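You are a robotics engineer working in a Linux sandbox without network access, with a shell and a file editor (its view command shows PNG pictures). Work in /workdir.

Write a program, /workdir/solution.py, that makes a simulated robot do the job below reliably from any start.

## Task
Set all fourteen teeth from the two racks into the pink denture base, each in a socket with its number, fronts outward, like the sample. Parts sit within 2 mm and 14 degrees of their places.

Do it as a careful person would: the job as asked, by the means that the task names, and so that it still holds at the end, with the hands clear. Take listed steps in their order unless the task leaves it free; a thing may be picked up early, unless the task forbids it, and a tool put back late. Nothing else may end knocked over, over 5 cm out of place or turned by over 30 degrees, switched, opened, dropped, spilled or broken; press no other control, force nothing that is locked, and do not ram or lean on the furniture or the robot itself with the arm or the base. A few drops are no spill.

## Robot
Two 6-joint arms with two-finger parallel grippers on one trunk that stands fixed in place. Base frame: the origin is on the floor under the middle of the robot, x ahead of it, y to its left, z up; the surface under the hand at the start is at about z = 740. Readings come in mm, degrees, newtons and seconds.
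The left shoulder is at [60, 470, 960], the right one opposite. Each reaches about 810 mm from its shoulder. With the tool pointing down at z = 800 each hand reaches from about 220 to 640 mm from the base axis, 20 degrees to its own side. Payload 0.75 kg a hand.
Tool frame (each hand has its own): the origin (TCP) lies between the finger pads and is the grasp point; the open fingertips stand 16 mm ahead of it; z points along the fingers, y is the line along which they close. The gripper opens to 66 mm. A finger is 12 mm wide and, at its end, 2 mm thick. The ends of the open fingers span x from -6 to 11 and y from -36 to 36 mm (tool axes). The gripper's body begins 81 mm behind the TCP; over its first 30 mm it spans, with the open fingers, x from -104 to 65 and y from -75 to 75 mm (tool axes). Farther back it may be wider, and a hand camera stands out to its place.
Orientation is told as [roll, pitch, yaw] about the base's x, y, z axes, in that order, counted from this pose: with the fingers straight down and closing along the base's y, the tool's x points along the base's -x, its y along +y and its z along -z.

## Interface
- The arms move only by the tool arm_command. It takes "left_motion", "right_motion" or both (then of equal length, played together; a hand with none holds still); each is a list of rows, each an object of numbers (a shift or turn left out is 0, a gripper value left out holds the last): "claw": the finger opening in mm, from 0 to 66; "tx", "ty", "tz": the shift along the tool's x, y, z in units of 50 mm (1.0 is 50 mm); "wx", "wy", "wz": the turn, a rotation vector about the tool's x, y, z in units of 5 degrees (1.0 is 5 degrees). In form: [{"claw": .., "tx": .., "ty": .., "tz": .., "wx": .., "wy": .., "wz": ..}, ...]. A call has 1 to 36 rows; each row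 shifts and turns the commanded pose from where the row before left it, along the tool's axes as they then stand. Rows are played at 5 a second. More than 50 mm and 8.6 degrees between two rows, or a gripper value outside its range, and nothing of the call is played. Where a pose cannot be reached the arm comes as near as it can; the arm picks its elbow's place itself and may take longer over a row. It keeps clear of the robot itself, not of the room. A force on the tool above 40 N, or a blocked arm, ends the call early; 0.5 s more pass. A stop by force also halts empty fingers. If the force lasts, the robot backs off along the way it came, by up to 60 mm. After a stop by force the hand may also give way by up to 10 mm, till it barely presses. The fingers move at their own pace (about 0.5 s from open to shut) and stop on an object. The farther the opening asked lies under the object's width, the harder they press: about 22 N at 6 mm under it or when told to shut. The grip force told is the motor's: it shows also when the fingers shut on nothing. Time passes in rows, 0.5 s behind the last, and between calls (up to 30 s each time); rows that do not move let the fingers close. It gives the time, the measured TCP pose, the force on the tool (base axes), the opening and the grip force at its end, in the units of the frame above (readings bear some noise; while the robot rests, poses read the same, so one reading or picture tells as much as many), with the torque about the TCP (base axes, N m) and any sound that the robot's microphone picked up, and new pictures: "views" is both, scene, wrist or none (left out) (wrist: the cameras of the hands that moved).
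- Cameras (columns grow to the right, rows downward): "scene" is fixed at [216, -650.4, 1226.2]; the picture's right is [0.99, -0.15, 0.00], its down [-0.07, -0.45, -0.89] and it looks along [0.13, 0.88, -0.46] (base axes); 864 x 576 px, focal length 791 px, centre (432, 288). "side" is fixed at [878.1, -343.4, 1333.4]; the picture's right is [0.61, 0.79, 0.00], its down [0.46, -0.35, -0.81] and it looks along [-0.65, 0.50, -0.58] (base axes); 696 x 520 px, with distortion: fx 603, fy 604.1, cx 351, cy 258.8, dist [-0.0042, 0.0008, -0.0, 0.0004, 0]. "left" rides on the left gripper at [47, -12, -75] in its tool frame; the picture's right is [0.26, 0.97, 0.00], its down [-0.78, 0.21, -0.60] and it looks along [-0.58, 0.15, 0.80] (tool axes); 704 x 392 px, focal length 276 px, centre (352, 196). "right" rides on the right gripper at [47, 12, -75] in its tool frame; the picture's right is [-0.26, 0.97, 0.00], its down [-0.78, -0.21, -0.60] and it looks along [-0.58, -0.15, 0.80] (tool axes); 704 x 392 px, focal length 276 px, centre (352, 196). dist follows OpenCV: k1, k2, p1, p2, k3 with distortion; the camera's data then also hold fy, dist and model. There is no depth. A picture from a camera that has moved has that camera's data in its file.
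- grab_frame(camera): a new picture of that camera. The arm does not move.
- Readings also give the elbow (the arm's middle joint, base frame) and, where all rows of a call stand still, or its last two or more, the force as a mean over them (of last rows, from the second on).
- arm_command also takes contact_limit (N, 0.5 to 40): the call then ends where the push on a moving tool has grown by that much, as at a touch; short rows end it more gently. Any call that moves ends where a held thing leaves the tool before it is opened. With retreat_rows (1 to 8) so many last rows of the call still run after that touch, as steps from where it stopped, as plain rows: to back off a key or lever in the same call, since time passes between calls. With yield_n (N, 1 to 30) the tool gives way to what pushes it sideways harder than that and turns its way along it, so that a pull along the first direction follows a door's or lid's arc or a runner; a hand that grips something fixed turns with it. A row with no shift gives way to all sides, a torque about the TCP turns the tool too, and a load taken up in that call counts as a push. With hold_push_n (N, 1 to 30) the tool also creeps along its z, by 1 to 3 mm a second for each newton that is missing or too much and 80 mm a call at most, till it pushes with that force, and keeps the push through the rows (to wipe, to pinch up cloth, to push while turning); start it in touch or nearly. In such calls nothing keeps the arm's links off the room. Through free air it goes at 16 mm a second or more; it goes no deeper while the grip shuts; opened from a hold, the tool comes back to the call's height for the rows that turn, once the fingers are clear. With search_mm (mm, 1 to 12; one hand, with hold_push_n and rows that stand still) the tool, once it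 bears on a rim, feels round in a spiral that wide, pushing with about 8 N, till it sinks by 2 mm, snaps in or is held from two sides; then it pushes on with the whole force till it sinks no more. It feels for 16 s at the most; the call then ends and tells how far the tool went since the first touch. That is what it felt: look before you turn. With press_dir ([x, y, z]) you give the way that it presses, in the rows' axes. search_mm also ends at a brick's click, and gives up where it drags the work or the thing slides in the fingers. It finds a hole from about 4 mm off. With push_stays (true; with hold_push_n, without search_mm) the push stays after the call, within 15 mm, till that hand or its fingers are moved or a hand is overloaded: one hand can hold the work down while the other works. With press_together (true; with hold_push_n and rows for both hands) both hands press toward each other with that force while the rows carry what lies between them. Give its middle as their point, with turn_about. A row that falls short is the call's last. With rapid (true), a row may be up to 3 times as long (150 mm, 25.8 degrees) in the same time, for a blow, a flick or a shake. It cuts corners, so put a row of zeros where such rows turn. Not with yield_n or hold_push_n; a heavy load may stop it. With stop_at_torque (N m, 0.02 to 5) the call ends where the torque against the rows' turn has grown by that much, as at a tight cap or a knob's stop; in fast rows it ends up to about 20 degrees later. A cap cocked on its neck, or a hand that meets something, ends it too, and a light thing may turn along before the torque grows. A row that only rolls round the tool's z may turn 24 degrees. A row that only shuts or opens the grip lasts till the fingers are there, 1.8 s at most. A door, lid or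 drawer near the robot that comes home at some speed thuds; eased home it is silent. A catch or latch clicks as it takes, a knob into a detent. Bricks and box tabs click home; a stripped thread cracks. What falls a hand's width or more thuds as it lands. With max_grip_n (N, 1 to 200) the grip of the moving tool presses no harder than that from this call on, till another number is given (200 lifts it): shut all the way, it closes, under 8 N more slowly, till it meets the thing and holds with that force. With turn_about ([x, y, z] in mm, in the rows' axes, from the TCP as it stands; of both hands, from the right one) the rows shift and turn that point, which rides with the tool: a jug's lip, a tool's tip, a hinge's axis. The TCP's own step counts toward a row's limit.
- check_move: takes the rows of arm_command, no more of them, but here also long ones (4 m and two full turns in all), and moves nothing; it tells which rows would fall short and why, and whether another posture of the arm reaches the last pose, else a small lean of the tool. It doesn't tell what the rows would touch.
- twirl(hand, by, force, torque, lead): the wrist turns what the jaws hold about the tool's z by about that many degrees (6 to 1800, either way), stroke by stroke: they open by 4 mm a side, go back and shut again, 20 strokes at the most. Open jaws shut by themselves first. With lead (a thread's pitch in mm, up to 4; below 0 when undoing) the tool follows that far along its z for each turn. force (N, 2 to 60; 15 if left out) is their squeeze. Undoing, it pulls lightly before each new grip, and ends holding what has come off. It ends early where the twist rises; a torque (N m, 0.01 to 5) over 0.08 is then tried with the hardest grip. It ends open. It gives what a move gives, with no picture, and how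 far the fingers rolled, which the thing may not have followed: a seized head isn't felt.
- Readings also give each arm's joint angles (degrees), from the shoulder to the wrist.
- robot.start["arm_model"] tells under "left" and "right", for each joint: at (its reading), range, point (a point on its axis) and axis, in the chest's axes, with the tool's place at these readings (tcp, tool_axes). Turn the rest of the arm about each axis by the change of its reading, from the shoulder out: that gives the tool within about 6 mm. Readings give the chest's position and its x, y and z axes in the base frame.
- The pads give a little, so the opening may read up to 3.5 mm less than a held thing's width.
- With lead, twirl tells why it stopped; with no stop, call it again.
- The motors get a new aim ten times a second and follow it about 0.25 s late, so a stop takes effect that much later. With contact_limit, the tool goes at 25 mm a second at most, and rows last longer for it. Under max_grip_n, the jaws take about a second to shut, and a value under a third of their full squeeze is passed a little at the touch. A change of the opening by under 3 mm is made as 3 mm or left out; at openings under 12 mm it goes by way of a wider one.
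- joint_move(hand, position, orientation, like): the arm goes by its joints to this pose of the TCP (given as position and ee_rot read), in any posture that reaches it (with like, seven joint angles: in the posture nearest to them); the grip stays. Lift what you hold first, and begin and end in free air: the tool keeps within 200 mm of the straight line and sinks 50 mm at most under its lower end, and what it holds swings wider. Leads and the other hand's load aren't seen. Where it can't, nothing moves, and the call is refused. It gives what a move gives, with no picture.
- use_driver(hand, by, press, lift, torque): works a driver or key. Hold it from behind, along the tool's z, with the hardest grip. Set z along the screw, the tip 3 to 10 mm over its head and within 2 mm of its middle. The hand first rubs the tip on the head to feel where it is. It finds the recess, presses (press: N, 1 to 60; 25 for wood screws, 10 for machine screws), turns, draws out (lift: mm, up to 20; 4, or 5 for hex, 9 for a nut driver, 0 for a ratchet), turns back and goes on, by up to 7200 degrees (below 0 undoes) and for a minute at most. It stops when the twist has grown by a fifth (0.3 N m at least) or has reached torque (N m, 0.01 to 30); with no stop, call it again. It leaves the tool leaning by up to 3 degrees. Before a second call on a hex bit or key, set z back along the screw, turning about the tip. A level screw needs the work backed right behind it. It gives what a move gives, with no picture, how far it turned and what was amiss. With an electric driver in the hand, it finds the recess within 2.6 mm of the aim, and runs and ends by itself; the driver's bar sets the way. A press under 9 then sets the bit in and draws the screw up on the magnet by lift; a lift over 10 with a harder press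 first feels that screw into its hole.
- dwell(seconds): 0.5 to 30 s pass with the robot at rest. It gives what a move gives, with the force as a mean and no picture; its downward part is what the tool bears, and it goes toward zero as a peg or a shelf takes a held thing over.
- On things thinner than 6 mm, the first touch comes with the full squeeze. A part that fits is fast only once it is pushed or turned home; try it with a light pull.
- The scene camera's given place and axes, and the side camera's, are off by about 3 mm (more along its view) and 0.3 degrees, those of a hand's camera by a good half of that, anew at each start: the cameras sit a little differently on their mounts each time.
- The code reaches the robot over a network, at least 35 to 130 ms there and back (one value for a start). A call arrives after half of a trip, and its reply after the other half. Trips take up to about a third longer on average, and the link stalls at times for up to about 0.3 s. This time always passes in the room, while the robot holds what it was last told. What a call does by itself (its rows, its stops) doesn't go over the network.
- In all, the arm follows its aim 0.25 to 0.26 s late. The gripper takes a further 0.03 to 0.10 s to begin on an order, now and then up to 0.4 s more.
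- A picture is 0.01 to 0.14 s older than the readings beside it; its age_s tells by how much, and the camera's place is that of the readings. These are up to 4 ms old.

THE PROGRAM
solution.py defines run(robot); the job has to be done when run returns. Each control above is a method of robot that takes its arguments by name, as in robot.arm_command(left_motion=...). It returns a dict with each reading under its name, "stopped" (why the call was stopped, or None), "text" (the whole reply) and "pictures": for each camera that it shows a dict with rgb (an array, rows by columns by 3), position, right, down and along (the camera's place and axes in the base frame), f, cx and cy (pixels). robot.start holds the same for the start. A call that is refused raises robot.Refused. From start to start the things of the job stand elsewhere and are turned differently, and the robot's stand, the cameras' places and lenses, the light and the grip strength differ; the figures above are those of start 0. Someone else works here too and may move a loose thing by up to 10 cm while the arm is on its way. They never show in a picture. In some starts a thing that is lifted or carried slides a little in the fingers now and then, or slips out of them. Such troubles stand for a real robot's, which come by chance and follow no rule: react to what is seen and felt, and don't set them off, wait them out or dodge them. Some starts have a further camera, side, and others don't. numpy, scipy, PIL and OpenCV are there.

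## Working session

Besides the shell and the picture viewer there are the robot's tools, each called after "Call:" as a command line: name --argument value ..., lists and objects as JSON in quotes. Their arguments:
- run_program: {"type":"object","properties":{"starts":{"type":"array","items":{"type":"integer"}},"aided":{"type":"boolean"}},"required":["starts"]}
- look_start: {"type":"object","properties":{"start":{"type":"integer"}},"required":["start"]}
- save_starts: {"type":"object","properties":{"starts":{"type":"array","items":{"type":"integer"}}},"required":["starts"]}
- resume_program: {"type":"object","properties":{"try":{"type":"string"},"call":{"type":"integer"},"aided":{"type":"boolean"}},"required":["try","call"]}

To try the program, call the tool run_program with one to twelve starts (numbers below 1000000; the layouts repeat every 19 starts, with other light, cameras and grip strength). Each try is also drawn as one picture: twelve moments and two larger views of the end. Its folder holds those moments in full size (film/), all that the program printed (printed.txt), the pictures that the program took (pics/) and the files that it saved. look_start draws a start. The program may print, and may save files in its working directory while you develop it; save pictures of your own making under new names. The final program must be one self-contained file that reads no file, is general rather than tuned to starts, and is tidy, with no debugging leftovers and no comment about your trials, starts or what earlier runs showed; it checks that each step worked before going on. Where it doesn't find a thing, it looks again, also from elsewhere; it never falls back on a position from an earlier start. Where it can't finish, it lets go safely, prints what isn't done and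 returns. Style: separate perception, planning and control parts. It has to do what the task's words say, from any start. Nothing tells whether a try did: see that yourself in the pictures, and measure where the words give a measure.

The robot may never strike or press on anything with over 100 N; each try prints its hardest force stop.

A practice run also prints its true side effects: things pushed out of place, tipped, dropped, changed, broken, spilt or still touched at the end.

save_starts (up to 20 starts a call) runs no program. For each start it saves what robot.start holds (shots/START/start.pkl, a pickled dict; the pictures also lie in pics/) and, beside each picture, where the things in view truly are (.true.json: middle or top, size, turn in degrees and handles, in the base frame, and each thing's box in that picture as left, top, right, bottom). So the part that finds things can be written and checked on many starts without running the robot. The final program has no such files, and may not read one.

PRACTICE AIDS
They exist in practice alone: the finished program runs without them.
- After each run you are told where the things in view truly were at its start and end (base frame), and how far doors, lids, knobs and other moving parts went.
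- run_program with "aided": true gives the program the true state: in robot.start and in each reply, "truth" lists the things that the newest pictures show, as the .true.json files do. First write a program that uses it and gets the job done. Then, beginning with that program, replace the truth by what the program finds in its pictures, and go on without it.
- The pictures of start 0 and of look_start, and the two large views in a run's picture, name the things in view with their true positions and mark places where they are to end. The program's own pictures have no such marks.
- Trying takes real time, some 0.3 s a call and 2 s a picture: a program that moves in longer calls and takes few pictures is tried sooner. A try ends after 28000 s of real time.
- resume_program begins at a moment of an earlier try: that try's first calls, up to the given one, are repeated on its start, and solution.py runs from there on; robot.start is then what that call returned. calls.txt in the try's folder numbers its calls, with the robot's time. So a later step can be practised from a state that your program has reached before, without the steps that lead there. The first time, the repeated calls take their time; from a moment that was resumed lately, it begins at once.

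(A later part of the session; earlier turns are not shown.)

```bash
cd /workdir; cat src/a_head.py src/b_parts.py src/c_view.py
```

```text
"""Set fourteen teeth into the numbered sockets of the pink denture base.

Each arm first calibrates its joints and hand camera against its own fingers, the base and
the teeth.  Every tooth is then recognised by fitting shape models to close views, taken by
the crown, measured again in the fingers, lowered into its socket and checked there.

Units are millimetres and degrees.  A pose is a 4 x 4 matrix; most helpers also take stacks of them.
"""
from contextlib import suppress
from copy import copy
from dataclasses import dataclass, field, replace
from functools import cached_property, partial
from itertools import islice

import cv2
import numpy as np
from scipy import ndimage
from scipy.optimize import least_squares, linear_sum_assignment
from scipy.spatial.transform import Rotation

# ======================================================================================
# Geometry
# ======================================================================================

UP = np.array([0.0, 0.0, 1.0])


def pose(rotation=np.eye(3), position=(0, 0, 0)):
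    count = np.broadcast_shapes(np.shape(rotation)[:-2], np.shape(position)[:-1])
    result = np.zeros(count + (4, 4))
    result[..., :3, :3], result[..., :3, 3], result[..., 3, 3] = rotation, position, 1
    return result


def shift(x, y, z):
    return pose(position=(x, y, z))


def turn(axis, degrees):
    """The pose of a turn about 'x', 'y' or 'z'."""
    angle = np.radians(degrees)
    a, b = {'x': (1, 2), 'y': (2, 0), 'z': (0, 1)}[axis]
    result = np.tile(np.eye(4), np.shape(angle) + (1, 1))
    result[..., a, a] = result[..., b, b] = np.cos(angle)
    result[..., b, a] = np.sin(angle)
    result[..., a, b] = -np.sin(angle)
    return result


def motion(step):
    """The pose of a shift step[:3] with the rotation vector step[3:]."""
    return pose(cv2.Rodrigues(np.radians(np.asarray(step[3:], float)))[0], step[:3])


def step_of(change):
    """The inverse of motion()."""
    return np.r_[change[:3, 3], Rotation.from_matrix(change[:3, :3]).as_rotvec(degrees=True)]


def inverse(frame):
    return pose(frame[..., :3, :3].swapaxes(-1, -2), -(frame[..., None, :3, 3] @ frame[..., :3, :3])[..., 0, :])


def carry(frame, points):
    """Points given in a frame, seen from outside it."""
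    origin = frame[..., :3, 3] if np.ndim(points) == 1 else frame[..., None, :3, 3]
    return np.asarray(points) @ frame[..., :3, :3].swapaxes(-1, -2) + origin


def standing(x, y, z, yaw):
    return shift(x, y, z) @ turn('z', yaw)


def heading(vector):
    return np.degrees(np.arctan2(vector[..., 1], vector[..., 0]))


def yaw_of(frame):
    return heading(frame[..., :2, 0] + frame[..., 1::-1, 1] * [1, -1])


def tilt_of(frame):
    return np.degrees(np.arccos(np.clip(frame[..., 2, 2], -1, 1)))


def wrap(degrees):
    return (degrees + 180) % 360 - 180


def length(vectors):
    return np.linalg.norm(vectors, axis=-1)


def unit(vectors):
    return vectors / np.maximum(length(vectors), 1e-9)[..., None]


def gap(a, b):
    """The level distance between two points."""
    return length(np.asarray(a)[..., :2] - np.asarray(b)[..., :2])


FINGERS_DOWN = turn('y', 180)


class Chain:
    """One arm's links.  Joints: azimuth, shoulder, elbow, forearm roll, wrist pitch, spin."""

    AXES = 'zyyzyz'
    LOWEST = np.array([-120, -70, 20, -100, 16, -169])      # a little inside the joints' stops
    HIGHEST = np.array([120, 78, 150, 100, 120, 169])

    def __init__(self, model, chest):
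        points = np.array(model['point'])
        shoulder, elbow, wrist = points[1], points[3], points[5]
        self.shoulder = shoulder + chest
        self.upper, self.fore = length(elbow - shoulder), length(wrist - elbow)
        self.hand = length(np.array(model['tcp']) - wrist)

    def frames(self, joints):
        """The frames behind the six joints, then the tool's; joints may be an array of rows."""
        frame, frames = shift(*self.shoulder), []
        for index, link in enumerate((0, self.upper, self.fore, 0, 0, self.hand)):
            frames.append(frame @ turn(self.AXES[index], joints[..., index]))
            frame = frames[-1] @ shift(0, 0, link)
        return frames + [frame]

    def tool(self, joints):
        return self.frames(joints)[-1]

    def jacobian(self, joints, point):
        """How far a point of the tool moves for each degree of each joint: (..., joint, xyz)."""
        *frames, tool = self.frames(joints)
        place = tool[..., :3, :3] @ point + tool[..., :3, 3]
        swings = [np.cross(frame[..., :3, 'xyz'.index(axis)], place - frame[..., :3, 3])
                  for frame, axis in zip(frames, self.AXES)]
        return np.radians(np.stack(swings, axis=-2))

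    def levers(self, joints):
        """The lever of the gripper's weight about each joint."""
        return -np.degrees(self.jacobian(joints, np.array([0.0, 0.0, -100.0]))[..., 2])

    def solve(self, tool):
        """The joints for a tool pose; beyond reach, those of the stretched arm."""
        wrist = tool[..., :3, 3] - self.hand * tool[..., :3, 2] - self.shoulder
        cosine = (length(wrist) ** 2 - self.upper ** 2 - self.fore ** 2) / (2 * self.upper * self.fore)
        elbow = np.arccos(np.clip(cosine, -1, 1))
        shoulder = (np.arctan2(length(wrist[..., :2]), wrist[..., 2])
                    - np.arctan2(self.fore * np.sin(elbow), self.upper + self.fore * np.cos(elbow)))
        azimuth, shoulder, elbow = heading(wrist), np.degrees(shoulder), np.degrees(elbow)
        rest = turn('y', -shoulder - elbow) @ turn('z', -azimuth) @ tool
        return np.stack([azimuth, shoulder, elbow, heading(rest[..., :, 2]), tilt_of(rest),
                         heading(rest[..., 2, :2] * [-1, 1])], -1)

    def allows(self, joints):
        return np.all((joints > self.LOWEST) & (joints < self.HIGHEST), axis=-1)


# ======================================================================================
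# Shapes of the parts
# ======================================================================================

TABLE_Z = 740.0
RIM_Z = TABLE_Z + 64.5      # the level of the sockets' rims
BASE_RADIUS = 50.0
PALATE_DEPTH = 9.5          # below the rims; the plate round the gum is lower still
RACK_Z = TABLE_Z + 13
SOCKET_DEPTH = 7.4
ROOT_LENGTH = 8.0

# One side of the arch, sockets 1 to 7, in the base's frame (origin level with the rims,
# front toward -y): x, y, yaw, depth, width at the front and at the back, kind of tooth.
SOCKET_TABLE = (
    (4.36, -23.98, 11.8, 5.66, 6.45, 3.73, 'central incisor'),
    (11.60, -21.02, 33.0, 4.99, 5.01, 2.95, 'lateral incisor'),
    (17.04, -16.00, 51.1, 6.22, 5.55, 3.45, 'canine'),
    (21.05, -9.55, 63.5, 6.83, 4.31, 4.31, 'premolar'),
    (23.89, -2.76, 70.9, 6.83, 4.31, 4.31, 'premolar'),
    (26.12, 5.82, 79.5, 8.05, 7.10, 7.10, 'molar'),
    (27.36, 16.11, 85.6, 8.05, 7.10, 7.10, 'molar'),
)
GUM_WIDTH = 13.5
GUM_END = (27.5, 23.0)

# One finger, in the tool's frame with y counted from its gripping edge: three corners of the
# tip, then the same three edges further back.
FINGER = np.array([[9.21, 0.0, 15.71], [9.21, 1.54, 15.71], [-0.68, 0.0, 15.71],
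                   [14.62, 2.31, -10.0], [14.62, 11.98, -10.0], [-9.48, 2.31, -10.0]])
FINGERTIP = np.array([4.3, 0.0, 15.7])      # the middle between the two tips
GRIP_POINT = FINGERTIP - (0, 0, 1.5)
WIDE_OPEN = 66.0
PAD_GIVE = 1.2      # by how much the opening reads less than a held tooth's width


def finger_corners(opening, side):
    return (FINGER + [0, opening / 2, 0]) * [1, side, 1]


def outline_fingers():
    """Points all over the outside of the shut fingers, and the side that each is on."""
    heights = np.array([15.7, 13, 10, 6, 0, -10, -20, -33, -46, -62])
    sections = [np.interp(-heights, (-15.7, 10, 20, 46, 62), limits) for limits in
                ((-0.7, -9.5, -14, -24, -24), (9.2, 14.6, 18, 26, 26), (0, 2.3, 3, 5, 5), (1.5, 12, 18, 32, 36))]
    rows = np.array([(x, side * y, z, 0, side, 0) for z, low, high, inner, outer in zip(heights, *sections)
                     for x in np.linspace(low, high, 7) for y in (inner, outer) for side in (1, -1)])
    return rows[:, :3], rows[:, 3:]


FINGER_POINTS, FINGER_SIDES = outline_fingers()
# Points on the undersides of the rest of the gripper: its rail, its camera, and the box at its back.
BODY_POINTS = np.array([(x, y, -68) for x in (-30, -10, 10, 30) for y in np.linspace(-76, 76, 9)]
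                       + [(x, y, z) for x, z in ((42, -70), (54, -63), (65, -73), (-55, -110), (-80, -108), (-104, -103))
                          for y in (-23, 0, 23)], float)


def finger_points(opening):
    return FINGER_POINTS + np.asarray(opening)[..., None, None] / 2 * FINGER_SIDES


@dataclass(eq=False)
class Socket:
    name: str
    kind: str
    frame: np.ndarray       # in the base's frame, like the tooth's but level with the rim
    rim: np.ndarray         # four corners, anticlockwise, in the base's frame

    @property
    def seat(self):
        """The pose of a seated tooth in the base's frame."""
        return self.frame @ shift(0, 0, -SOCKET_DEPTH)


def make_sockets():
    """The sockets in their order along the arch."""
    sockets = []
    for side, label in ((-1, 'left'), (1, 'right')):
        for number, (x, y, yaw, depth, front, back, kind) in list(enumerate(SOCKET_TABLE, 1))[::side]:
            frame = standing(side * x, y, 0, side * yaw)
            rim = np.array([[-front, -depth, 0], [front, -depth, 0], [back, depth, 0], [-back, depth, 0]]) / 2
            sockets.append(Socket(f'{number} {label}', kind, frame, carry(frame, rim)))
    return sockets


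SOCKETS = make_sockets()
GUM_LINE = np.array([(-GUM_END[0], GUM_END[1], 0), *(socket.frame[:3, 3] for socket in SOCKETS), (*GUM_END, 0)])


# ======================================================================================
# Perception: cameras and calibration
# ======================================================================================

def camera_pose(picture):
    axes = np.array([picture['right'], picture['down'], picture['along']], float).T
    return pose(Rotation.from_matrix(axes).as_matrix(), picture['position'])


class Calibration:
    """Where the tool and its camera truly are when the motors read certain joint angles."""

    # Expected size of: joint offsets, sag under load, shift and tilt of the shoulder, slip of the camera.
    SPREAD = np.array([2, 2, 2, 4, 4, 4] + [0.5] * 4 + [7, 7, 7, 0.3, 0.3] + [1.5] * 3 + [0.2] * 3, float)

    def __init__(self, chain, mount):
        self.chain, self.nominal_mount = chain, mount
        self.values = np.zeros(len(self.SPREAD))

    @property
    def mount(self):
        return self.nominal_mount @ motion(self.values[15:])

    @property
    def footing(self):
        return shift(*self.chain.shoulder) @ motion(np.r_[self.values[10:15], 0]) @ shift(*-self.chain.shoulder)

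    def joint_errors(self, joints):
        return self.values[:6] + np.r_[0, self.values[6:10], 0] * self.chain.levers(joints) / 500

    def tool(self, joints):
        return self.footing @ self.chain.tool(joints + self.joint_errors(joints))

    def solve(self, tool, rough=False):
        """The readings for a true pose; roughly, with the sag of an arm that reaches far."""
        joints = self.chain.solve(inverse(self.footing) @ tool)
        return joints - self.joint_errors(np.array([0, 70, 35, 0, 55, 0.0]) if rough else joints - self.values[:6])


class View:
    """A picture and the pose of its camera.  A hand's view also knows the arm's state."""

    def __init__(self, picture, calibration=None, joints=None, opening=None):
        self.rgb = np.asarray(picture['rgb'])
        self.focal = picture['f']
        self.centre = np.array([picture['cx'], picture['cy']]) - 0.5
        self.size = np.array(self.rgb.shape[1::-1])
        self.calibration, self.joints, self.opening = calibration, joints, opening
        self.tool, self.camera = None, camera_pose(picture)
        self.relocate()

    def relocate(self):
        """Take up the calibration as it stands now."""
        if self.calibration:
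            self.tool = self.calibration.tool(self.joints)
            self.camera = self.tool @ self.calibration.mount
            self.forget()

    def forget(self):
        """Free the images that were derived from the picture."""
        for name in ('finger_mask', 'colour', 'redness', 'pink', 'yellowness'):
            self.__dict__.pop(name, None)

    def from_frame(self, frame):
        """The same view with another frame for the world."""
        view = copy(self)
        view.camera = inverse(frame) @ self.camera
        return view

    def project(self, points, camera=None):
        camera = self.camera if camera is None else camera
        seen = (np.asarray(points) - camera[:3, 3]) @ camera[:3, :3]
        return self.centre + self.focal * seen[..., :2] / np.maximum(seen[..., 2:], 1e-3)

    def rays(self, pixels):
        slopes = (np.asarray(pixels) - self.centre) / self.focal
        return unit(np.concatenate([slopes, np.ones_like(slopes[..., :1])], -1) @ self.camera[:3, :3].T)

    def on_level(self, pixels, z):
        """Where the rays of some pixels meet a level plane."""
        rays = self.rays(pixels)
        return self.camera[:3, 3] + rays * (z - self.camera[2, 3]) / np.minimum(rays[..., 2:], -1e-3)

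    def scale_at(self, point):
        """Pixels for one millimetre at a point."""
        return self.focal / max((point - self.camera[:3, 3]) @ self.camera[:3, 2], 1.0)

    def shows(self, points, border=4):
        """Whether points are in the picture and not behind the hand's own fingers."""
        pixels = self.project(points)
        inside = np.all((pixels > border) & (pixels < self.size - border - 1), axis=-1)
        column, row = np.moveaxis(np.clip(pixels, 0, self.size - 1).astype(int), -1, 0)
        return inside & ~self.finger_mask[row, column]

    @cached_property
    def finger_mask(self):
        mask = np.zeros(self.rgb.shape[:2], np.uint8)
        for side in (1, -1) if self.calibration else ():
            corners = finger_corners(self.opening, side)
            far_ends = corners[3:] + 1.9 * (corners[3:] - corners[:3])
            outline = self.project(np.vstack([corners, far_ends]), self.calibration.mount)
            cv2.fillConvexPoly(mask, cv2.convexHull(np.round(outline).astype(np.int32)), 1)
        return cv2.dilate(mask, np.ones((3, 3), np.uint8)) > 0

    @cached_property
    def colour(self):
        """The picture, balanced so that the table is about (1, 1, 1)."""
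        pixels = self.rgb[::6, ::6].reshape(-1, 3).astype(np.float32) + 1
        brightness = pixels.sum(1) * (pixels[:, 0] < 1.22 * pixels[:, 1])
        pixels = pixels[brightness >= np.percentile(brightness, 75)]
        return (self.rgb / np.median(pixels, axis=0)).astype(np.float32)

    @cached_property
    def redness(self):
        smooth = cv2.GaussianBlur(self.colour, (0, 0), 0.6)
        return smooth[..., 0] - smooth[..., 1]

    @cached_property
    def pink(self):
        red, green, blue = np.moveaxis(cv2.GaussianBlur(self.colour, (0, 0), 0.8) + 0.03, -1, 0)
        return (red > 1.3 * green) & (blue > 0.93 * green) & (red > 0.12)

    @cached_property
    def yellowness(self):
        smooth = cv2.GaussianBlur(self.colour, (0, 0), 0.8) + 0.04
        return np.log(smooth[..., 1] / smooth[..., 2])


def sample(image, pixels):
    return ndimage.map_coordinates(image, [pixels[..., 1], pixels[..., 0]], order=1, mode='nearest')


def morphed(operation, image, radius):
    disc = cv2.getStructuringElement(cv2.MORPH_ELLIPSE, (2 * radius + 1, 2 * radius + 1))
    return cv2.morphologyEx(image.astype(np.uint8) if image.dtype == bool else image, operation, disc)


grown, opened, closed = (partial(morphed, operation) for operation in (cv2.MORPH_DILATE, cv2.MORPH_OPEN, cv2.MORPH_CLOSE))


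def find_edges(image, pixels, normals, reach, contrast):
    """The steepest rise of an image along each normal: where it is, and whether it is clear."""
    steps = np.arange(-reach - 1, reach + 1.01, 0.25)
    profiles = sample(image, pixels[:, None] + steps[:, None] * normals[:, None])
    rises, steps = profiles[:, 6:] - profiles[:, :-6], steps[3:-3]
    best = np.clip(rises.argmax(1), 1, len(steps) - 2)
    before, peak, after = (rises[np.arange(len(best)), best + offset] for offset in (-1, 0, 1))
    place = steps[best] + 0.25 * np.clip((before - after) / (2 * (before - 2 * peak + after) - 1e-9), -1, 1)
    return pixels + place[:, None] * normals, (peak > contrast) & (best > 1) & (best < len(steps) - 2)


@dataclass
class Edges:
    """Points of a model, and the edges that they were matched with in a view."""
    view: View
    points: np.ndarray
    pixels: np.ndarray
    normals: np.ndarray
    sought: int = 0     # how many of the model's points should have been visible

    def errors(self, camera):
        """Distances in pixels, given the camera's pose in the model's frame."""
        return ((self.view.project(self.points, camera) - self.pixels) * self.normals).sum(1)


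def finger_edges(view, reach):
    """Match the outline of the fingertips, which are black against whatever lies behind."""
    mount, points, normals = view.calibration.mount, [], []
    for side in (1, -1):
        corners = finger_corners(view.opening, side)
        outline = view.project(corners, mount)
        for a, b in ((1, 4), (0, 2), (2, 5)):
            normal = unit((outline[b] - outline[a])[::-1] * [1, -1])
            normal *= np.sign(normal @ (outline[a] - outline.mean(0)))
            if ((outline - outline[a]) @ normal).max() < 0.01:
                points.append(corners[a] + np.linspace(0.15, 0.75, 5)[:, None] * (corners[b] - corners[a]))
                normals.append(np.tile(normal, (5, 1)))
    points, normals = np.vstack(points), np.vstack(normals)
    grey = cv2.GaussianBlur(view.colour.mean(2), (0, 0), 0.6)
    pixels, clear = find_edges(grey, view.project(points, mount), normals, reach, 0.15)
    return Edges(view, points[clear], pixels[clear], normals[clear])


@dataclass
class Evidence:
    """What the arms are calibrated against."""
    fingers: list = field(default_factory=list)     # Edges of the fingertips
    rims: list = field(default_factory=list)        # Edges of the sockets
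    base: np.ndarray = field(default_factory=lambda: np.eye(4))
    marks: np.ndarray = field(default_factory=lambda: np.zeros((0, 3)))     # points on the teeth
    levels: list = field(default_factory=list)      # for each mark, its height and how sure that is
    spots: list = field(default_factory=list)       # (view, indices of marks, their pixels)

    def add_mark(self, mark, level, views, pixels):
        self.spots += [(view, [len(self.marks)], pixel) for view, pixel in zip(views, pixels)]
        self.marks = np.vstack([self.marks, mark])
        self.levels.append(level)

    def calibrate(self):
        """Adjust the arms' calibrations, the base's pose and the marks to all that was seen."""
        views = list(dict.fromkeys([edges.view for edges in self.fingers + self.rims]
                                   + [view for view, _, _ in self.spots]))
        arms = list(dict.fromkeys(view.calibration for view in views))
        groups = [[view for view in views if view.calibration is arm] for arm in arms]
        free = len(arms) * len(Calibration.SPREAD)
        heights, doubts = np.reshape(self.levels, (-1, 2)).T

        def unpack(x):
            for arm, values in zip(arms, np.split(x[:free], len(arms))):
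                arm.values = values * Calibration.SPREAD
            return (self.base @ standing(x[free], x[free + 1], 0, x[free + 2]),
                    self.marks + x[free + 3:].reshape(-1, 3))

        def cost(x):
            base, marks = unpack(x)
            to_base, cameras, mounts = inverse(base), {}, {arm: arm.mount for arm in arms}
            for arm, group in zip(arms, groups):
                cameras.update(zip(group, arm.tool(np.array([view.joints for view in group])) @ mounts[arm]))
            misfit = np.concatenate(
                [edges.errors(mounts[edges.view.calibration]) / 0.4 for edges in self.fingers]
                + [edges.errors(to_base @ cameras[edges.view]) / 2 for edges in self.rims]
                + [(view.project(marks[which], cameras[view]) - pixels).ravel() / 0.45
                   for view, which, pixels in self.spots])
            return np.r_[misfit / (1 + misfit ** 2 / 4) ** 0.4, x[:free], (marks[:, 2] - heights) / doubts,
                         x[free:] / 50]

        start = np.concatenate([arm.values / Calibration.SPREAD for arm in arms] + [np.zeros(3 + self.marks.size)])
        self.base, self.marks = unpack(least_squares(cost, start, max_nfev=12).x)
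        for view in views:
            view.relocate()
```

```bash
cd /workdir; cat src/bb_teeth.py src/d_base.py src/e_spot.py
```

```text
# Each crown is a blend of lumps with hollows cut out of it.  Both are rounded boxes: the middle's
# y and z, half width, half depth, height below and above the middle, squareness of the level and
# of the upright section, and how y leans with z.
CROWNS = {
    'central incisor': (
        [(-0.05, 11.94, 3.14, 2.84, 5.87, 3.37, 2.93, 3.29, 0.07),
         (-1.09, 13.44, 3.45, 1.09, 4.14, 3.3, 3.3, 2.75, -0.07)],
        [(3.33, 15.35, 5.09, 3.35, 6.56, 4.26, 2.99, 2.57, -0.13)]),
    'lateral incisor': (
        [(0.2, 11.84, 2.39, 3.04, 5.19, 3.31, 2.91, 3.54, 0.13),
         (-1.18, 13.48, 2.57, 1, 3.61, 2.79, 3.51, 2.91, 0.02)],
        [(4.58, 14.22, 4.85, 4.38, 5.72, 4.59, 2.95, 2.3, -0.14)]),
    'canine': (
        [(-0.32, 10.45, 3.03, 3.34, 4.24, 5.68, 2.31, 2.22, -0.11),
         (-0.87, 11.8, 3.07, 2.37, 4.54, 5.86, 2.34, 2.35, -0.08)],
        [(3.03, 16.64, 4.11, 2.2, 5.58, 3.59, 2.74, 2.5, -0.11)]),
    'premolar': (
        [(0, 11.17, 2.96, 4.1, 4.31, 4.53, 2.63, 2.69, 0)],
        [(0, 18.81, 100, 3.69, 5, 5, 1, 1, 0)]),
    'molar': (
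        [(0, 11.34, 4.49, 4.89, 4.54, 4.38, 2.97, 3.18, 0)],
        [(0, 18.77, 100, 5.44, 5, 5, 1, 1, 0),
         (0, 19.5, 6.63, 100, 5, 5, 1, 1, 0)]),
}
ROOT_PLAY = (1.12, 0.22)        # how far the root lies inside its socket's rim, at its tip and top


def rounded_box(x, y, z, numbers):
    """About how far the points of a grid are from the surface of a lump."""
    middle_y, middle_z, wide, deep, below, above, level, upright, lean = numbers
    y, z = y - middle_y - lean * (z - middle_z), z - middle_z
    size = (np.abs(x / wide) ** level + np.abs(y / deep) ** level) ** (upright / level)
    size = (size + np.abs(z / np.where(z < 0, below, above)) ** upright) ** (1 / upright)
    return (size - 1) / (length(np.stack(np.gradient(size, Shape.STEP), -1)) + 1e-3)


class Shape:
    """A kind of tooth.  Its frame is at the root's tip, with z up and the front toward -y."""

    STEP = 0.25
    CORNER = np.array([-6.5, -7.0, -1.5])
    COUNTS = np.array([53, 57, 87])

    def __init__(self, kind, lumps, hollows, cut=0.0):
        """cut is how much of the root is left out."""
        self.kind = kind
        self.period = 180 if 'molar' in kind else 360       # the turn after which it looks the same
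        x, y, z = np.ix_(*[low + self.STEP * np.arange(count) for low, count in zip(self.CORNER, self.COUNTS)])
        crown = -0.35 * np.logaddexp.reduce([-rounded_box(x, y, z, lump) / 0.35 for lump in lumps])
        for hollow in hollows:
            crown = 0.1 * np.logaddexp(crown / 0.1, -rounded_box(x, y, z, hollow) / 0.1)
        depth, front, back = next(row[3:6] for row in SOCKET_TABLE if row[6] == kind)
        slant = (back - front) / depth / 2
        sides = np.maximum((np.abs(x) - (front + back) / 4 - slant * y) / np.hypot(1, slant), np.abs(y) - depth / 2)
        walls = np.maximum(sides + np.interp(z, (0, ROOT_LENGTH), ROOT_PLAY), z - ROOT_LENGTH)
        self.distances = np.maximum(np.minimum(crown, walls), cut - z).astype(np.float32)
        normals = unit(np.stack(np.gradient(self.distances), -1))
        shelter = ndimage.gaussian_filter(np.clip(0.5 - self.distances / self.STEP, 0, 1), 1.0 / self.STEP)
        self.table = np.concatenate([self.distances[..., None], normals, shelter[..., None]], -1).reshape(-1, 5)

    @cached_property
    def surface(self):
        """Points all over the tooth."""
        cells = np.argwhere(np.abs(self.distances[::2, ::2, ::2]) < self.STEP) * 2
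        values = self.table[np.ravel_multi_index(cells.T, self.COUNTS)]
        return self.CORNER + cells * self.STEP - values[:, :1] * values[:, 1:4]

    @cached_property
    def height(self):
        return self.surface[:, 2].max()

    def cells(self, points):
        return np.clip((points - self.CORNER) / self.STEP, 0, self.COUNTS - 1.001)

    def lookup(self, points):
        """For each point: its distance from the surface, the normal, and how sheltered it is."""
        cells = self.cells(points)
        whole = cells.astype(int)
        strides = np.array([self.COUNTS[1] * self.COUNTS[2], self.COUNTS[2], 1])
        values = self.table[(np.indices((2, 2, 2)).T @ strides)[..., None] + whole @ strides]
        for share in (cells - whole).T[::-1, :, None].astype(np.float32):
            values = values[0] + share * (values[1] - values[0])
        return values

    def trace(self, origins, directions):
        """Follow rays: which come near the tooth, and how far it is to their first and deepest points."""
        with np.errstate(divide='ignore'):
            ends = (np.array([self.CORNER + 1, self.CORNER + self.COUNTS * self.STEP - 1])[:, None] - origins) / directions
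        near, far = ends.min(0).max(1), ends.max(0).min(1)
        rays = np.flatnonzero(far > near)
        origins, directions, near, far = origins[rays], directions[rays], near[rays], far[rays]

        def distances(along):
            cells = (self.cells(origins + along[..., None] * directions) + 0.5).astype(int)
            return self.distances[cells[..., 0], cells[..., 1], cells[..., 2]]

        along, first = near, near
        least = np.full(len(rays), 9.0)
        deepest = near
        for _ in range(22):
            distance = distances(along)
            first = np.where((distance < least) & (least > 0.0), along, first)
            deepest, least = np.where(distance < least, along, deepest), np.minimum(distance, least)
            along = np.minimum(along + np.maximum(0.85 * distance, 0.5), far)
        keep = least < 0.8
        rays, origins, directions, first, deepest = (item[keep] for item in (rays, origins, directions, first, deepest))
        for step in (0.4, 0.2):
            trials = deepest + np.array([[-step], [0], [step]])
            values = self.lookup((origins + trials[..., None] * directions).reshape(-1, 3))[:, 0].reshape(3, -1)
            deepest = trials[values.argmin(0), np.arange(len(rays))]
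        return rays, first, deepest


SHAPES = {kind: Shape(kind, *crown) for kind, crown in CROWNS.items()}
SEATED_SHAPES = {kind: Shape(kind, *crown, cut=SOCKET_DEPTH) for kind, crown in CROWNS.items()}


# ======================================================================================
# Perception: the denture base
# ======================================================================================

def blobs(mask, smallest):
    """The centres and areas of a mask's connected parts."""
    _, _, stats, centres = cv2.connectedComponentsWithStats(mask.astype(np.uint8))
    big = np.flatnonzero(stats[1:, cv2.CC_STAT_AREA] >= smallest) + 1
    return centres[big], stats[big, cv2.CC_STAT_AREA]


def pink_places(view):
    """Where pink things of about the base's size are, were they as high as the base."""
    places = []
    for centre, area in zip(*blobs(cv2.morphologyEx(view.pink.astype(np.uint8), cv2.MORPH_CLOSE,
                                                    np.ones((5, 5), np.uint8)), 60)):
        place = view.on_level(centre, RIM_Z - 5)
        if 400 < area / view.scale_at(place) ** 2 < 7000:
            places.append(place)
    return places


def draw_base(yaw, scale, half):
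    """How red the base looks from above, at scale pixels to the millimetre."""
    def pixels(points):
        return np.round((carry(turn('z', yaw), points)[:, :2] * scale + half) * 16).astype(np.int32)

    arch = pixels(GUM_LINE)
    image = np.zeros((2 * half + 1, 2 * half + 1), np.uint8)
    cv2.fillPoly(image, [arch], 220, cv2.LINE_AA, 4)
    cv2.polylines(image, [arch], False, 250, round(GUM_WIDTH * scale) - 1, cv2.LINE_AA, 4)
    cv2.fillPoly(image, [pixels(socket.rim) for socket in SOCKETS], 60, cv2.LINE_AA, 4)
    return image.astype(np.float32)


def match_base(view, near, sizes=(1.0,)):
    """Find the base within a few centimetres of a place: the match's quality and the base's pose.

    sizes are the apparent sizes to try, for a camera whose height is uncertain.
    """
    scale, half, span = 1.5, 66, 115
    xs, ys = np.meshgrid(*2 * [np.arange(-span, span + 1) / scale])
    ground = np.dstack([near[0] + xs, near[1] + ys, np.full(xs.shape, RIM_Z)])
    above = sample(np.clip(view.redness, 0, None), view.project(ground)) * view.shows(ground, 0)

    def match(yaw, size):
        scores = cv2.matchTemplate(above, draw_base(yaw, scale * size, half), cv2.TM_CCOEFF_NORMED)
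        _, score, _, (column, row) = cv2.minMaxLoc(scores)
        return score, yaw, size, ground[row + half, column + half]

    rough = max((match(yaw, 1.0) for yaw in range(0, 360, 8)), key=lambda found: found[0])[1]
    score, yaw, size, place = max((match(yaw, size) for yaw in rough + np.arange(-15, 16, 1.5) for size in sizes),
                                  key=lambda found: found[0])
    eye = view.camera[:3, 3]
    return score, standing(*eye + (place - eye) / size, yaw)


def blocked(teeth, points, directions):
    """Whether rays from some points run into any of some teeth, given as (shape, pose)."""
    samples = (points[:, None] + np.arange(1.0, 17.0)[:, None] * directions[:, None]).reshape(-1, 3)
    hit = np.zeros(len(samples), bool)
    for shape, frame in teeth:
        near = np.flatnonzero(length(samples - carry(frame, (0, 0, 9))) < 11)
        hit[near] |= shape.lookup(carry(inverse(frame), samples[near]))[:, 0] < 0.6
    return hit.reshape(len(points), 16).any(1)


def seated_teeth(sockets):
    """Shapes and poses, in the base's frame, of the teeth that fill some sockets."""
    return [(SHAPES[socket.kind], socket.seat) for socket in sockets]


def rim_edges(view, base, reach, filled=(), others=()):
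    """Match the rims of the empty sockets.  others are further teeth, in the base's frame."""
    sockets = [socket for socket in SOCKETS if socket not in filled]
    corners = np.reshape([socket.rim for socket in sockets], (-1, 3))
    sides = np.reshape([np.roll(socket.rim, -1, 0) for socket in sockets], (-1, 3)) - corners
    points = (corners[:, None] + np.linspace(0.22, 0.78, 4)[:, None] * sides[:, None]).reshape(-1, 3)
    camera = inverse(base) @ view.camera
    pixels = view.project(points, camera)
    along = unit(view.project(points + 0.01 * np.repeat(sides, 4, 0), camera) - pixels)
    outward = along[:, ::-1] * [-1, 1]
    found, clear = find_edges(view.redness, pixels, outward, reach, 0.035)
    visible = view.shows(carry(base, points))
    visible &= ~blocked(seated_teeth(filled) + list(others), points, unit(camera[:3, 3] - points))
    clear &= visible & (sample(view.pink, found + outward) > 0.5)
    return Edges(view, points[clear], found[clear], outward[clear], visible.sum())


def crown_edges(view, base, reach, filled, others=()):
    """Match the outlines of the seated teeth where no other tooth lies before or behind them."""
    camera, teeth = inverse(base) @ view.camera, seated_teeth(filled)
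    points, normals = [np.zeros((0, 3))], [np.zeros((0, 3))]
    for index, (shape, seat) in enumerate(teeth):
        crown = shape.surface[shape.surface[:, 2] > ROOT_LENGTH + 1.5]
        spots, faces = carry(seat, crown), shape.lookup(crown)[:, 1:4] @ seat[:3, :3].T
        rays = unit(spots - camera[:3, 3])
        outline = np.flatnonzero(np.abs((faces * rays).sum(1)) < 0.12)[::3]
        spots, faces, rays = spots[outline], faces[outline], rays[outline]
        rest = teeth[:index] + teeth[index + 1:] + list(others)
        free = ~(blocked(rest, spots + faces, rays) | blocked(rest, spots + faces, -rays))
        points.append(spots[free])
        normals.append(faces[free])
    points, normals = np.vstack(points), np.vstack(normals)
    pixels = view.project(points, camera)
    outward = unit(view.project(points + 0.01 * normals, camera) - pixels)
    found, clear = find_edges(-view.yellowness, pixels, outward, reach, 0.035)
    visible = view.shows(carry(base, points + normals))
    clear &= visible
    return Edges(view, points[clear], found[clear], outward[clear], visible.sum())


def fit_base(view, base, spread, reaches=(4, 2.5, 1.5, 1.5), filled=(), others=()):
    """Refine the base's pose on the rims of its sockets and the outlines of its teeth.

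    spread is how far each of the six coordinates may be off.  Returns the pose and the
    share of the edge points in view that agree with it, less a little where these are few.
    """
    x, agreement = np.zeros(6), 0
    for reach in reaches:
        matches = [find(view, base @ motion(x * spread), reach, filled, others) for find in (rim_edges, crown_edges)]

        def cost(x):
            camera = inverse(base @ motion(x * spread)) @ view.camera
            misfit = np.concatenate([edges.errors(camera) for edges in matches])
            return np.r_[misfit / np.sqrt(1 + (misfit * 4 / reach) ** 2) / 0.4, x]

        result = least_squares(cost, x, max_nfev=10)
        x, agreement = result.x, np.sum(np.abs(result.fun[:-6]) < 0.75) / (sum(edges.sought for edges in matches) + 30)
    return base @ motion(x * spread), agreement


# ======================================================================================
# Perception: spotting teeth
# ======================================================================================

SPOT_Z = TABLE_Z + 10.2     # the middle of a standing tooth


def ivory_spots(view):
    """The pixels at the middles of small ivory things on the table."""
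    level = np.clip(view.yellowness * 300 + 128, 0, 255).astype(np.uint8)
    excess = view.yellowness - (cv2.medianBlur(level, 61) - 128.0) / 300
    red, green, _ = np.moveaxis(cv2.GaussianBlur(view.colour, (0, 0), 0.8), -1, 0)
    ivory = (excess > 0.06) & (green > 0.17) & (red > 0.95 * green) & (red < 1.25 * green)
    near_pink = cv2.dilate(cv2.erode(view.pink.astype(np.uint8), np.ones((2, 2))), np.ones((19, 19))) > 0
    spots = []
    for centre, area in zip(*blobs(ivory, 8)):
        place = view.on_level(centre, SPOT_Z)
        distance = length(place - view.camera[:3, 3])
        solid = view.scale_at(place) ** 3 * distance / view.focal
        if (distance < view.focal * 1.4 and 18 < area / solid < 230 and view.shows(place, 8)
                and not near_pink[int(centre[1]), int(centre[0])]):
            spots.append(centre)
    return np.reshape(spots, (-1, 2))


def locate_spot(views, near, within):
    """Where the rays of some views meet in the ivory spots nearest to a place; None if too few see one."""
    across, targets = [], []
    for view in views:
        pixels = ivory_spots(view)
        distances = length(pixels - view.project(near)) / view.scale_at(near)
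        if distances.min(initial=np.inf) < within:
            ray = view.rays(pixels[distances.argmin()])
            across.append(np.eye(3) - np.outer(ray, ray))
            targets.append(across[-1] @ view.camera[:3, 3])
    if len(across) < min(len(views), 2):
        return None
    return np.linalg.solve(sum(across) + 0.002 * np.eye(3), sum(targets) + 0.002 * near)


def gather_spots(sightings, radius):
    """Group the spots of several views by their places on the table.

    sightings is a list of (view, pixels).  Returns the groups' places, for each the share of
    the views covering it that saw it, and the (view, group indices, pixels) of each view.
    """
    places = np.vstack([view.on_level(pixels, SPOT_Z) for view, pixels in sightings])
    owner, marks = np.repeat(range(len(sightings)), [len(pixels) for _, pixels in sightings]), []
    group, close = np.full(len(places), -1), gap(places[:, None], places) < radius
    while (support := (close & (group < 0)).sum(1) * (group < 0)).any():
        members = close[support.argmax()] & (group < 0)
        group[members] = len(marks)
        marks.append(np.median(places[members], axis=0))
    marks = np.reshape(marks, (-1, 3))
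    chances = sum(view.shows(marks, 8) & (length(marks - view.camera[:3, 3]) < view.focal * 1.2)
                  for view, _ in sightings)
    votes = np.array([len(set(owner[group == index])) for index in range(len(marks))])
    return marks, votes, chances, [(view, group[owner == index], pixels)
                                   for index, (view, pixels) in enumerate(sightings)]
```

```bash
cd /workdir; cat src/f_fit.py src/g_table.py
```

```text
# ======================================================================================
# Perception: fitting a tooth's shape to pictures
# ======================================================================================

def blurred(images, sigma):
    """Blur a stack of images with any number of channels."""
    return cv2.GaussianBlur(images.reshape(-1, *images.shape[2:]), (0, 0), sigma).reshape(images.shape)


def widened(masks, radius):
    return np.array([grown(mask, radius) > 0 for mask in masks])


def fill_in(images, known):
    """Spread the known pixels of a stack of images over the others."""
    weights = known[..., None].astype(np.float32)
    layers = np.concatenate([images * weights, weights], -1)
    spread = sum(share * np.array([cv2.GaussianBlur(layer, (0, 0), sigma) for layer in layers])
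                 for sigma, share in ((1.0, 1.0), (2.0, 1e-2), (4.0, 1e-4), (12.0, 1e-6)))
    return np.where(known[..., None], images, spread[..., :-1] / (spread[..., -1:] + 1e-14))


@dataclass(eq=False)
class Match:
    """A shape near an expected pose, and how badly it fits some pictures there."""
    shape: Shape
    expected: np.ndarray
    hinge: np.ndarray       # the axes, in the tooth's frame, along and about which it may be off
    spread: tuple           # by how much it may be off
    change: np.ndarray = field(default_factory=lambda: np.zeros(6))
    offsets: np.ndarray = None      # for each view, pixels by which it lies off its calibration
    cost: float = np.inf

    @property
    def frame(self):
        return self.expected @ self.hinge @ motion(self.change) @ inverse(self.hinge)

    @property
    def middle(self):
        return carry(self.frame, (0, 0, self.shape.height / 2))

    def resembles(self, other, degrees):
        change = inverse(self.frame) @ other.frame
        return other.shape is self.shape and length(self.middle - other.middle) < 4 and any(
            length(step_of(change @ turn('z', yaw))[3:]) < degrees for yaw in range(0, 360, self.shape.period))


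class Patches:
    """The parts of some views round a place, to be compared with drawings of a tooth.

    A drawing is the background, filled in from around the tooth, with the shape laid over it,
    shaded by whatever light fits best.  Brightness, yellowness and redness are compared.
    """

    CHANNELS = np.array([[0.3, 0.5, 1], [0.6, 0.5, -1], [0.1, -1, 0]], np.float32)
    NOISE = np.array([0.045, 0.02, 0.04], np.float32)
    BLUR = (0.75, 1.1)      # of brightness and of colour, in pixels
    STIFFNESS = np.diag([0.1, 20, 20, 20] + [100] * 7).astype(np.float32)       # against uneven light
    DOUBT = 8.0             # the cost of being off by as much as expected

    def __init__(self, views, corners, slack=0.8):
        """corners enclose the place; slack is by how many pixels each view may be off."""
        self.views, self.slack = views, slack
        outlines = np.array([view.project(corners) for view in views])
        size = np.minimum(np.ptp(outlines, axis=1).max(0).astype(int) + 10, 150)
        starts = np.round((outlines.min(1) + outlines.max(1) - size) / 2).astype(int)
        self.pixels = starts[:, None, None] + np.indices(size).T
        self.area = size.prod()
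        self.image = blurred(self.cut([view.colour for view in views]) @ self.CHANNELS, 0.5)
        self.usable = ~self.cut([view.finger_mask for view in views]) & np.array(
            [np.all((pixels >= 0) & (pixels < view.size), -1) for view, pixels in zip(views, self.pixels)])
        smooth = blurred(self.image, 0.8)
        ratio = smooth[..., 1] / (smooth[..., 0] + 0.1)
        usual = np.median(ratio, axis=(1, 2), keepdims=True)
        marked = 0.45 * np.percentile(ratio - usual, 96, axis=(1, 2), keepdims=True)
        self.ivory = (ratio - usual > np.clip(marked, 0.04, 0.1)) & (smooth[..., 2] < 0.3 * smooth[..., 0])
        self.palest = np.stack([np.minimum(usual.ravel(), 0.05) + 0.08, np.zeros(len(views))], -1)
        self.separate(self.ivory)

    def cut(self, images):
        cells = [np.clip(pixels, 0, view.size - 1) for view, pixels in zip(self.views, self.pixels)]
        return np.array([image[cell[..., 1], cell[..., 0]] for image, cell in zip(images, cells)])

    def cover(self, shape, frame, offsets=None):
        """The pixels that a shape covers."""
        return self.draw(shape, frame, self.cast(shape, frame, offsets))[..., 0] > 0.5

    def outline(self, matches):
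        """What some matches cover, with the ivory that adjoins it."""
        covered = np.any([self.cover(match.shape, match.frame, match.offsets) for match in matches], axis=0)
        return covered | (self.ivory & widened(covered, 2))

    def separate(self, teeth):
        """Fill in the background behind a mask."""
        self.background = fill_in(self.image, self.usable & ~widened(teeth, 3))
        self.weights = (self.usable[..., None] / self.NOISE).astype(np.float32)

    def cast(self, shape, frame, offsets):
        """The rays that meet a shape: their pixels, directions, first and deepest points, and widths."""
        pixels = self.pixels if offsets is None else self.pixels - offsets[:, None, None]
        directions = np.vstack([view.rays(own).reshape(-1, 3) for view, own in zip(self.views, pixels)])
        origins = np.repeat([view.camera[:3, 3] for view in self.views], self.area, axis=0)
        rays, first, deepest = shape.trace(carry(inverse(frame), origins), directions @ frame[:3, :3])
        origins, directions = origins[rays], directions[rays]
        widths = np.array([1 / view.scale_at(frame[:3, 3]) for view in self.views])[rays // self.area]
        return rays, directions, origins + first[:, None] * directions, origins + deepest[:, None] * directions, widths

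    def draw(self, shape, frame, cast):
        """Images of the terms that the shading is made of; the first is how much of a pixel is covered."""
        rays, directions, first, deepest, widths = cast
        back = inverse(frame)
        cover = np.clip(0.5 - shape.lookup(carry(back, deepest))[:, 0] / widths / 1.2, 0, 1)
        points, directions = carry(back, first), directions @ frame[:3, :3]
        values = shape.lookup(points)
        facing = np.maximum(-(values[:, 1:4] * directions).sum(1), 0.35)
        points = points + directions * np.clip(values[:, 0] / facing, -0.6, 0.3)[:, None]
        values = shape.lookup(points)
        x, y, z = frame[:3, :3] @ unit(values[:, 1:4]).T
        shelter = np.maximum(values[:, 4] + 0.36 * values[:, 0] - 0.4, 0) * (points[:, 2] > 10)
        terms = np.zeros((self.usable.size, len(self.STIFFNESS)), np.float32)
        terms[rays] = (cover * np.array([np.ones_like(x), x, y, z, x * y, x * z, y * z, x * x - y * y, z * z - 0.3,
                                         4 * shelter, points[:, 2] / 10 - 1])).T
        return terms.reshape(*self.usable.shape, -1)

    def layers(self, terms, light):
        """The lit tooth and what it leaves of the background, each blurred as the three channels are."""
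        both = np.stack([(terms @ light[:, None, :, None])[..., 0], terms[..., 0]], -1)
        sharp, soft = (blurred(both, sigma) for sigma in self.BLUR)
        tooth, cover = np.moveaxis(np.stack([sharp, soft, soft], -1), -2, 0)
        return tooth, (1 - cover) * self.background

    def illuminate(self, terms):
        """The light and tint that fit best, the misfit that is left, and each pixel's trust."""
        count = len(self.views)
        basis = blurred(terms, self.BLUR[0])
        wanted = (self.image[..., 0] - (1 - basis[..., 0]) * self.background[..., 0]).reshape(count, -1, 1)
        basis, trust = basis.reshape(count, self.area, -1), np.ones_like(self.image)
        for _ in range(2):
            weights = trust * self.weights ** 2
            weighted = (basis * weights[..., 0].reshape(count, -1, 1)).swapaxes(1, 2)
            light = np.linalg.solve(weighted @ basis + self.STIFFNESS, weighted @ wanted)[..., 0]
            tooth, rest = self.layers(terms, light)
            tint = (weights * tooth * (self.image - rest)).sum((1, 2)) / ((weights * tooth ** 2).sum((1, 2)) + 1e-6)
            tint = np.c_[np.ones(count), np.clip(tint[:, 1:], self.palest, (0.6, 0.2))].astype(np.float32)[:, None, None]
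            misfit = (tooth * tint + rest - self.image) * self.weights
            trust = 1 / (1 + misfit ** 2 / 4)
        return light, tint, misfit, trust, basis

    def slopes(self, match, free, cast, light, tint, trust, basis):
        """How the misfit changes with the free coordinates of a match, less what the light could explain."""
        def drawing(step):
            frame = replace(match, change=match.change + step).frame
            tooth, rest = self.layers(self.draw(match.shape, frame, cast), light)
            return tooth * tint + rest

        count, root, start = len(self.views), self.weights * np.sqrt(trust), drawing(0)
        steps = np.diag([0.1] * 3 + [1.0] * 3)[free]
        columns = np.stack([(drawing(step) - start) * root / float(step.sum()) for step in steps], -1)
        columns = columns.reshape(count, self.area, 3, -1)
        basis = basis * root[..., 0].reshape(count, -1, 1)
        across = basis.swapaxes(1, 2)
        columns[:, :, 0] -= basis @ np.linalg.solve(across @ basis + self.STIFFNESS, across @ columns[:, :, 0])
        return columns.reshape(count, -1, len(free))

    def refine(self, match, rounds=6):
        """Improve a match."""
        count, free = len(self.views), np.flatnonzero(match.spread)
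        scales = np.r_[np.take(match.spread, free), np.full(2 * count, self.slack)]
        x = np.r_[match.change[free], np.zeros(2 * count) if match.offsets is None else match.offsets.ravel()] / scales
        best = None
        for remaining in range(rounds, -1, -1):
            change, offsets = np.split(x * scales, [len(free)])
            match = replace(match, change=change @ np.eye(6)[free], offsets=offsets.reshape(-1, 2))
            cast = self.cast(match.shape, match.frame, match.offsets)
            light, tint, misfit, trust, basis = self.illuminate(self.draw(match.shape, match.frame, cast))
            match.cost = float(4 * np.log1p(misfit ** 2 / 4).sum() + self.DOUBT * x @ x)
            gain = np.inf if best is None else best.cost - match.cost
            best = match if gain > 0 else best
            if not remaining or abs(gain) < 0.001 * match.cost:
                return best
            slopes = self.slopes(match, free, cast, light, tint, trust, basis)
            jacobian = np.zeros((count, slopes.shape[1], len(x)), np.float32)
            jacobian[..., :len(free)] = slopes
            for index, view in enumerate(self.views):
                across = (match.expected @ match.hinge)[:3, :3].T @ view.camera[:3, :2] / view.scale_at(match.middle)
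                jacobian[index, :, len(free) + 2 * index:][:, :2] = slopes[index, :, :3] @ across
            jacobian = jacobian.reshape(-1, len(x)) * scales
            x = x - 1.2 * np.linalg.solve(jacobian.T @ jacobian + self.DOUBT * np.eye(len(x)),
                                          jacobian.T @ (misfit * np.sqrt(trust)).ravel() + self.DOUBT * x)

    def contest(self, matches, likeness=12):
        """Refine rival matches, dropping the poor and the duplicate ones; the best comes first."""
        for rounds, survivors in ((1, 20), (2, 10), (4, 6), (6, 6)):
            ranked = sorted((self.refine(match, rounds) for match in matches), key=lambda match: match.cost)
            matches = []
            for match in ranked:
                if len(matches) < survivors and not any(match.resembles(other, likeness) for other in matches):
                    matches.append(match)
            self.separate(self.outline([match for match in matches[:2] if match.cost < 1.5 * matches[0].cost]))
        return matches

    def unexplained(self, match):
        """The cost of a match as a share of the cost of there being no tooth."""
        return match.cost / (4 * np.log1p(((self.background - self.image) * self.weights) ** 2 / 4).sum())


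def hull(frame, margin=0.0):
    """Points that enclose any tooth in a pose."""
    ring = [carry(turn('z', yaw), (5.5 + margin, 0, 0)) for yaw in range(0, 360, 45)]
    return carry(frame, [point + z * UP for point in ring for z in (-1 - margin, 18 + margin)])


def upright(shape, place, yaw):
    """The guess that a tooth stands on the table."""
    return Match(shape, standing(*place[:2], TABLE_Z, yaw), shift(0, 0, 8), (2, 2, 0.7, 0, 0, 40))


def lying(shape, place, direction, roll=0, tilt=82):
    """The guess that a tooth lies with its crown in some direction, on the table if the place is low enough."""
    frame = standing(*place, direction) @ turn('y', tilt) @ turn('z', roll) @ shift(0, 0, -10)
    drop = carry(frame, shape.surface)[:, 2].min() - TABLE_Z
    spread = (0.7, 2, 2, 25, 5, 15) if drop < 8 else (2, 2, 2, 25, 15, 25)
    return Match(shape, shift(0, 0, -drop * (drop < 8)) @ frame, standing(0, 0, 10, -roll), spread)


def lying_guesses(shape, place, direction):
    """On each of its four faces; an incisor can also rest on the hollow of its back."""
    attitudes = [(roll, 82) for roll in range(0, shape.period, 90)] + [(270, 110)] * ('incisor' in shape.kind)
    return [lying(shape, place, direction + way, *attitude) for attitude in attitudes for way in (0, 180)]


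def recognise(views, place, kinds):
    """The likely ways in which a tooth of one of some kinds stands or lies near a place, the best first."""
    patches, typical = Patches(views, hull(shift(*place - 10 * UP), 4)), SHAPES['premolar']
    guesses = [upright(typical, place, 0)] * int(place[2] < SPOT_Z + 8)
    guesses += [lying(typical, place, direction) for direction in range(0, 360, 30) if abs(place[2] - SPOT_Z) > 2.5]
    rough = patches.contest(guesses)[0]
    if tilt_of(rough.frame) < 45:
        patches = Patches(views, hull(rough.frame, 1))
        patches.separate(patches.outline([rough]))
        guesses = [upright(SHAPES[kind], rough.middle, yaw) for kind in kinds for yaw in range(0, SHAPES[kind].period, 30)]
    else:
        guesses = [guess for kind in kinds
                   for guess in lying_guesses(SHAPES[kind], carry(rough.frame, (0, 0, 10)), heading(rough.frame[:3, 2]))]
    matches = patches.contest(guesses)
    return matches, patches.unexplained(matches[0])


def lead_of(matches):
    """How many times worse than the best match the best different one is."""
    rivals = [match for match in matches if not match.resembles(matches[0], 35)]
    return rivals[0].cost / matches[0].cost if rivals else np.inf


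def look_again(view, tooth):
    """A tooth's pose as one view shows it, if it has only shifted a little; and how well that fits."""
    patches = Patches([view], hull(tooth.frame, 3), slack=0.01)
    match = Match(tooth.shape, tooth.frame, inverse(tooth.frame) @ shift(*tooth.middle), (2, 2, 0.01, 0, 0, 2))
    for _ in range(2):
        match = patches.refine(match)
        patches.separate(patches.outline([match]))
    return match, patches.unexplained(match)


def fit_in_hand(view, shape, expected, spread):
    """The pose of a held tooth in the tool's frame.  spread is told about the grip, in the tool's axes."""
    patches = Patches([view.from_frame(view.tool)], hull(expected, 2), slack=0.05)
    guess = Match(shape, expected, inverse(expected) @ shift(*GRIP_POINT), spread)
    starts = [replace(guess, change=np.r_[0, 0, 0, 1.2 * np.multiply(way, spread[3:5]), 0])
              for way in ((0, 0), (1, 0), (-1, 0), (0, 1), (0, -1))]
    patches.separate(np.any([patches.cover(shape, start.frame) for start in starts], axis=0))
    match = patches.contest(starts, 4)[0]
    return match, patches.unexplained(match)


def fit_seat(sightings, socket, filled):
    """How the tooth in a socket sits, from some (view, base's pose); and how well that fits."""
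    shape = SEATED_SHAPES[socket.kind]
    patches = Patches([view.from_frame(base) for view, base in sightings], hull(socket.frame @ shift(0, 0, -1), 0.5), slack=0.4)
    others = np.zeros_like(patches.usable)
    for other in filled:
        if other is not socket and gap(other.frame[:3, 3], socket.frame[:3, 3]) < 25:
            others |= patches.cover(SEATED_SHAPES[other.kind], other.seat)
    patches.usable &= ~widened(others, 1)
    guess = Match(shape, socket.seat, shift(0, 0, 4), (0.3, 0.3, 2, 4, 4, 4))
    starts = [replace(guess, change=np.array([0, 0, height, 0, 0, 0.0])) for height in (0, 3)]
    patches.separate(np.any([patches.cover(shape, start.frame) for start in starts], axis=0))
    match = patches.contest(starts, 0)[0]
    return match, patches.unexplained(match)


# ======================================================================================
# Perception: what stands on the table
# ======================================================================================

MAP_CELL = 2.0
MAP_CORNER = np.array([60.0, -560.0, TABLE_Z])
MAP_POINTS = MAP_CORNER + MAP_CELL * np.indices((420, 560, 1))[..., 0].transpose(1, 2, 0)


def map_cells(points):
    cells = np.clip((points[..., :2] - MAP_CORNER[:2]) / MAP_CELL + 0.5, 0, np.subtract(MAP_POINTS.shape[:2], 1))
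    return tuple(np.moveaxis(cells.astype(int), -1, 0))


def shade_map(views):
    """How bright each of MAP_POINTS is in most views, as a share of the table round it; 0 if unseen."""
    layers = []
    for view in views:
        seen = view.shows(MAP_POINTS) & (gap(MAP_POINTS, view.camera[:3, 3]) < 330)
        grey = sample(view.colour.min(2), view.project(MAP_POINTS)) * seen
        table = cv2.morphologyEx(cv2.medianBlur(grey, 5), cv2.MORPH_CLOSE, np.ones((61, 61), np.uint8))
        layers.append(np.where(seen, grey / np.maximum(table, 0.6), np.inf))
        view.forget()
    middle = np.isfinite(layers).sum(0, keepdims=True) // 2
    return np.nan_to_num(np.take_along_axis(np.sort(layers, axis=0), middle, 0)[0], posinf=0).astype(np.float32)


def map_table(views):
    """Masks over MAP_POINTS of the racks, and of all else that does not look like bare table."""
    shade = closed(shade_map(views), 1)
    racks = np.zeros(shade.shape, np.uint8)
    for outline in cv2.findContours(opened(closed(shade < 0.55, 3), 6), cv2.RETR_LIST, cv2.CHAIN_APPROX_SIMPLE)[0]:
        width, span = np.sort(cv2.minAreaRect(outline)[1]) * MAP_CELL
        if 35 < width < 68 and 130 < span < 200:
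            cv2.fillConvexPoly(racks, cv2.convexHull(outline), 1)
    return racks > 0, closed(opened((shade < 0.86) & (grown(racks, 6) == 0), 3), 12) > 0
```

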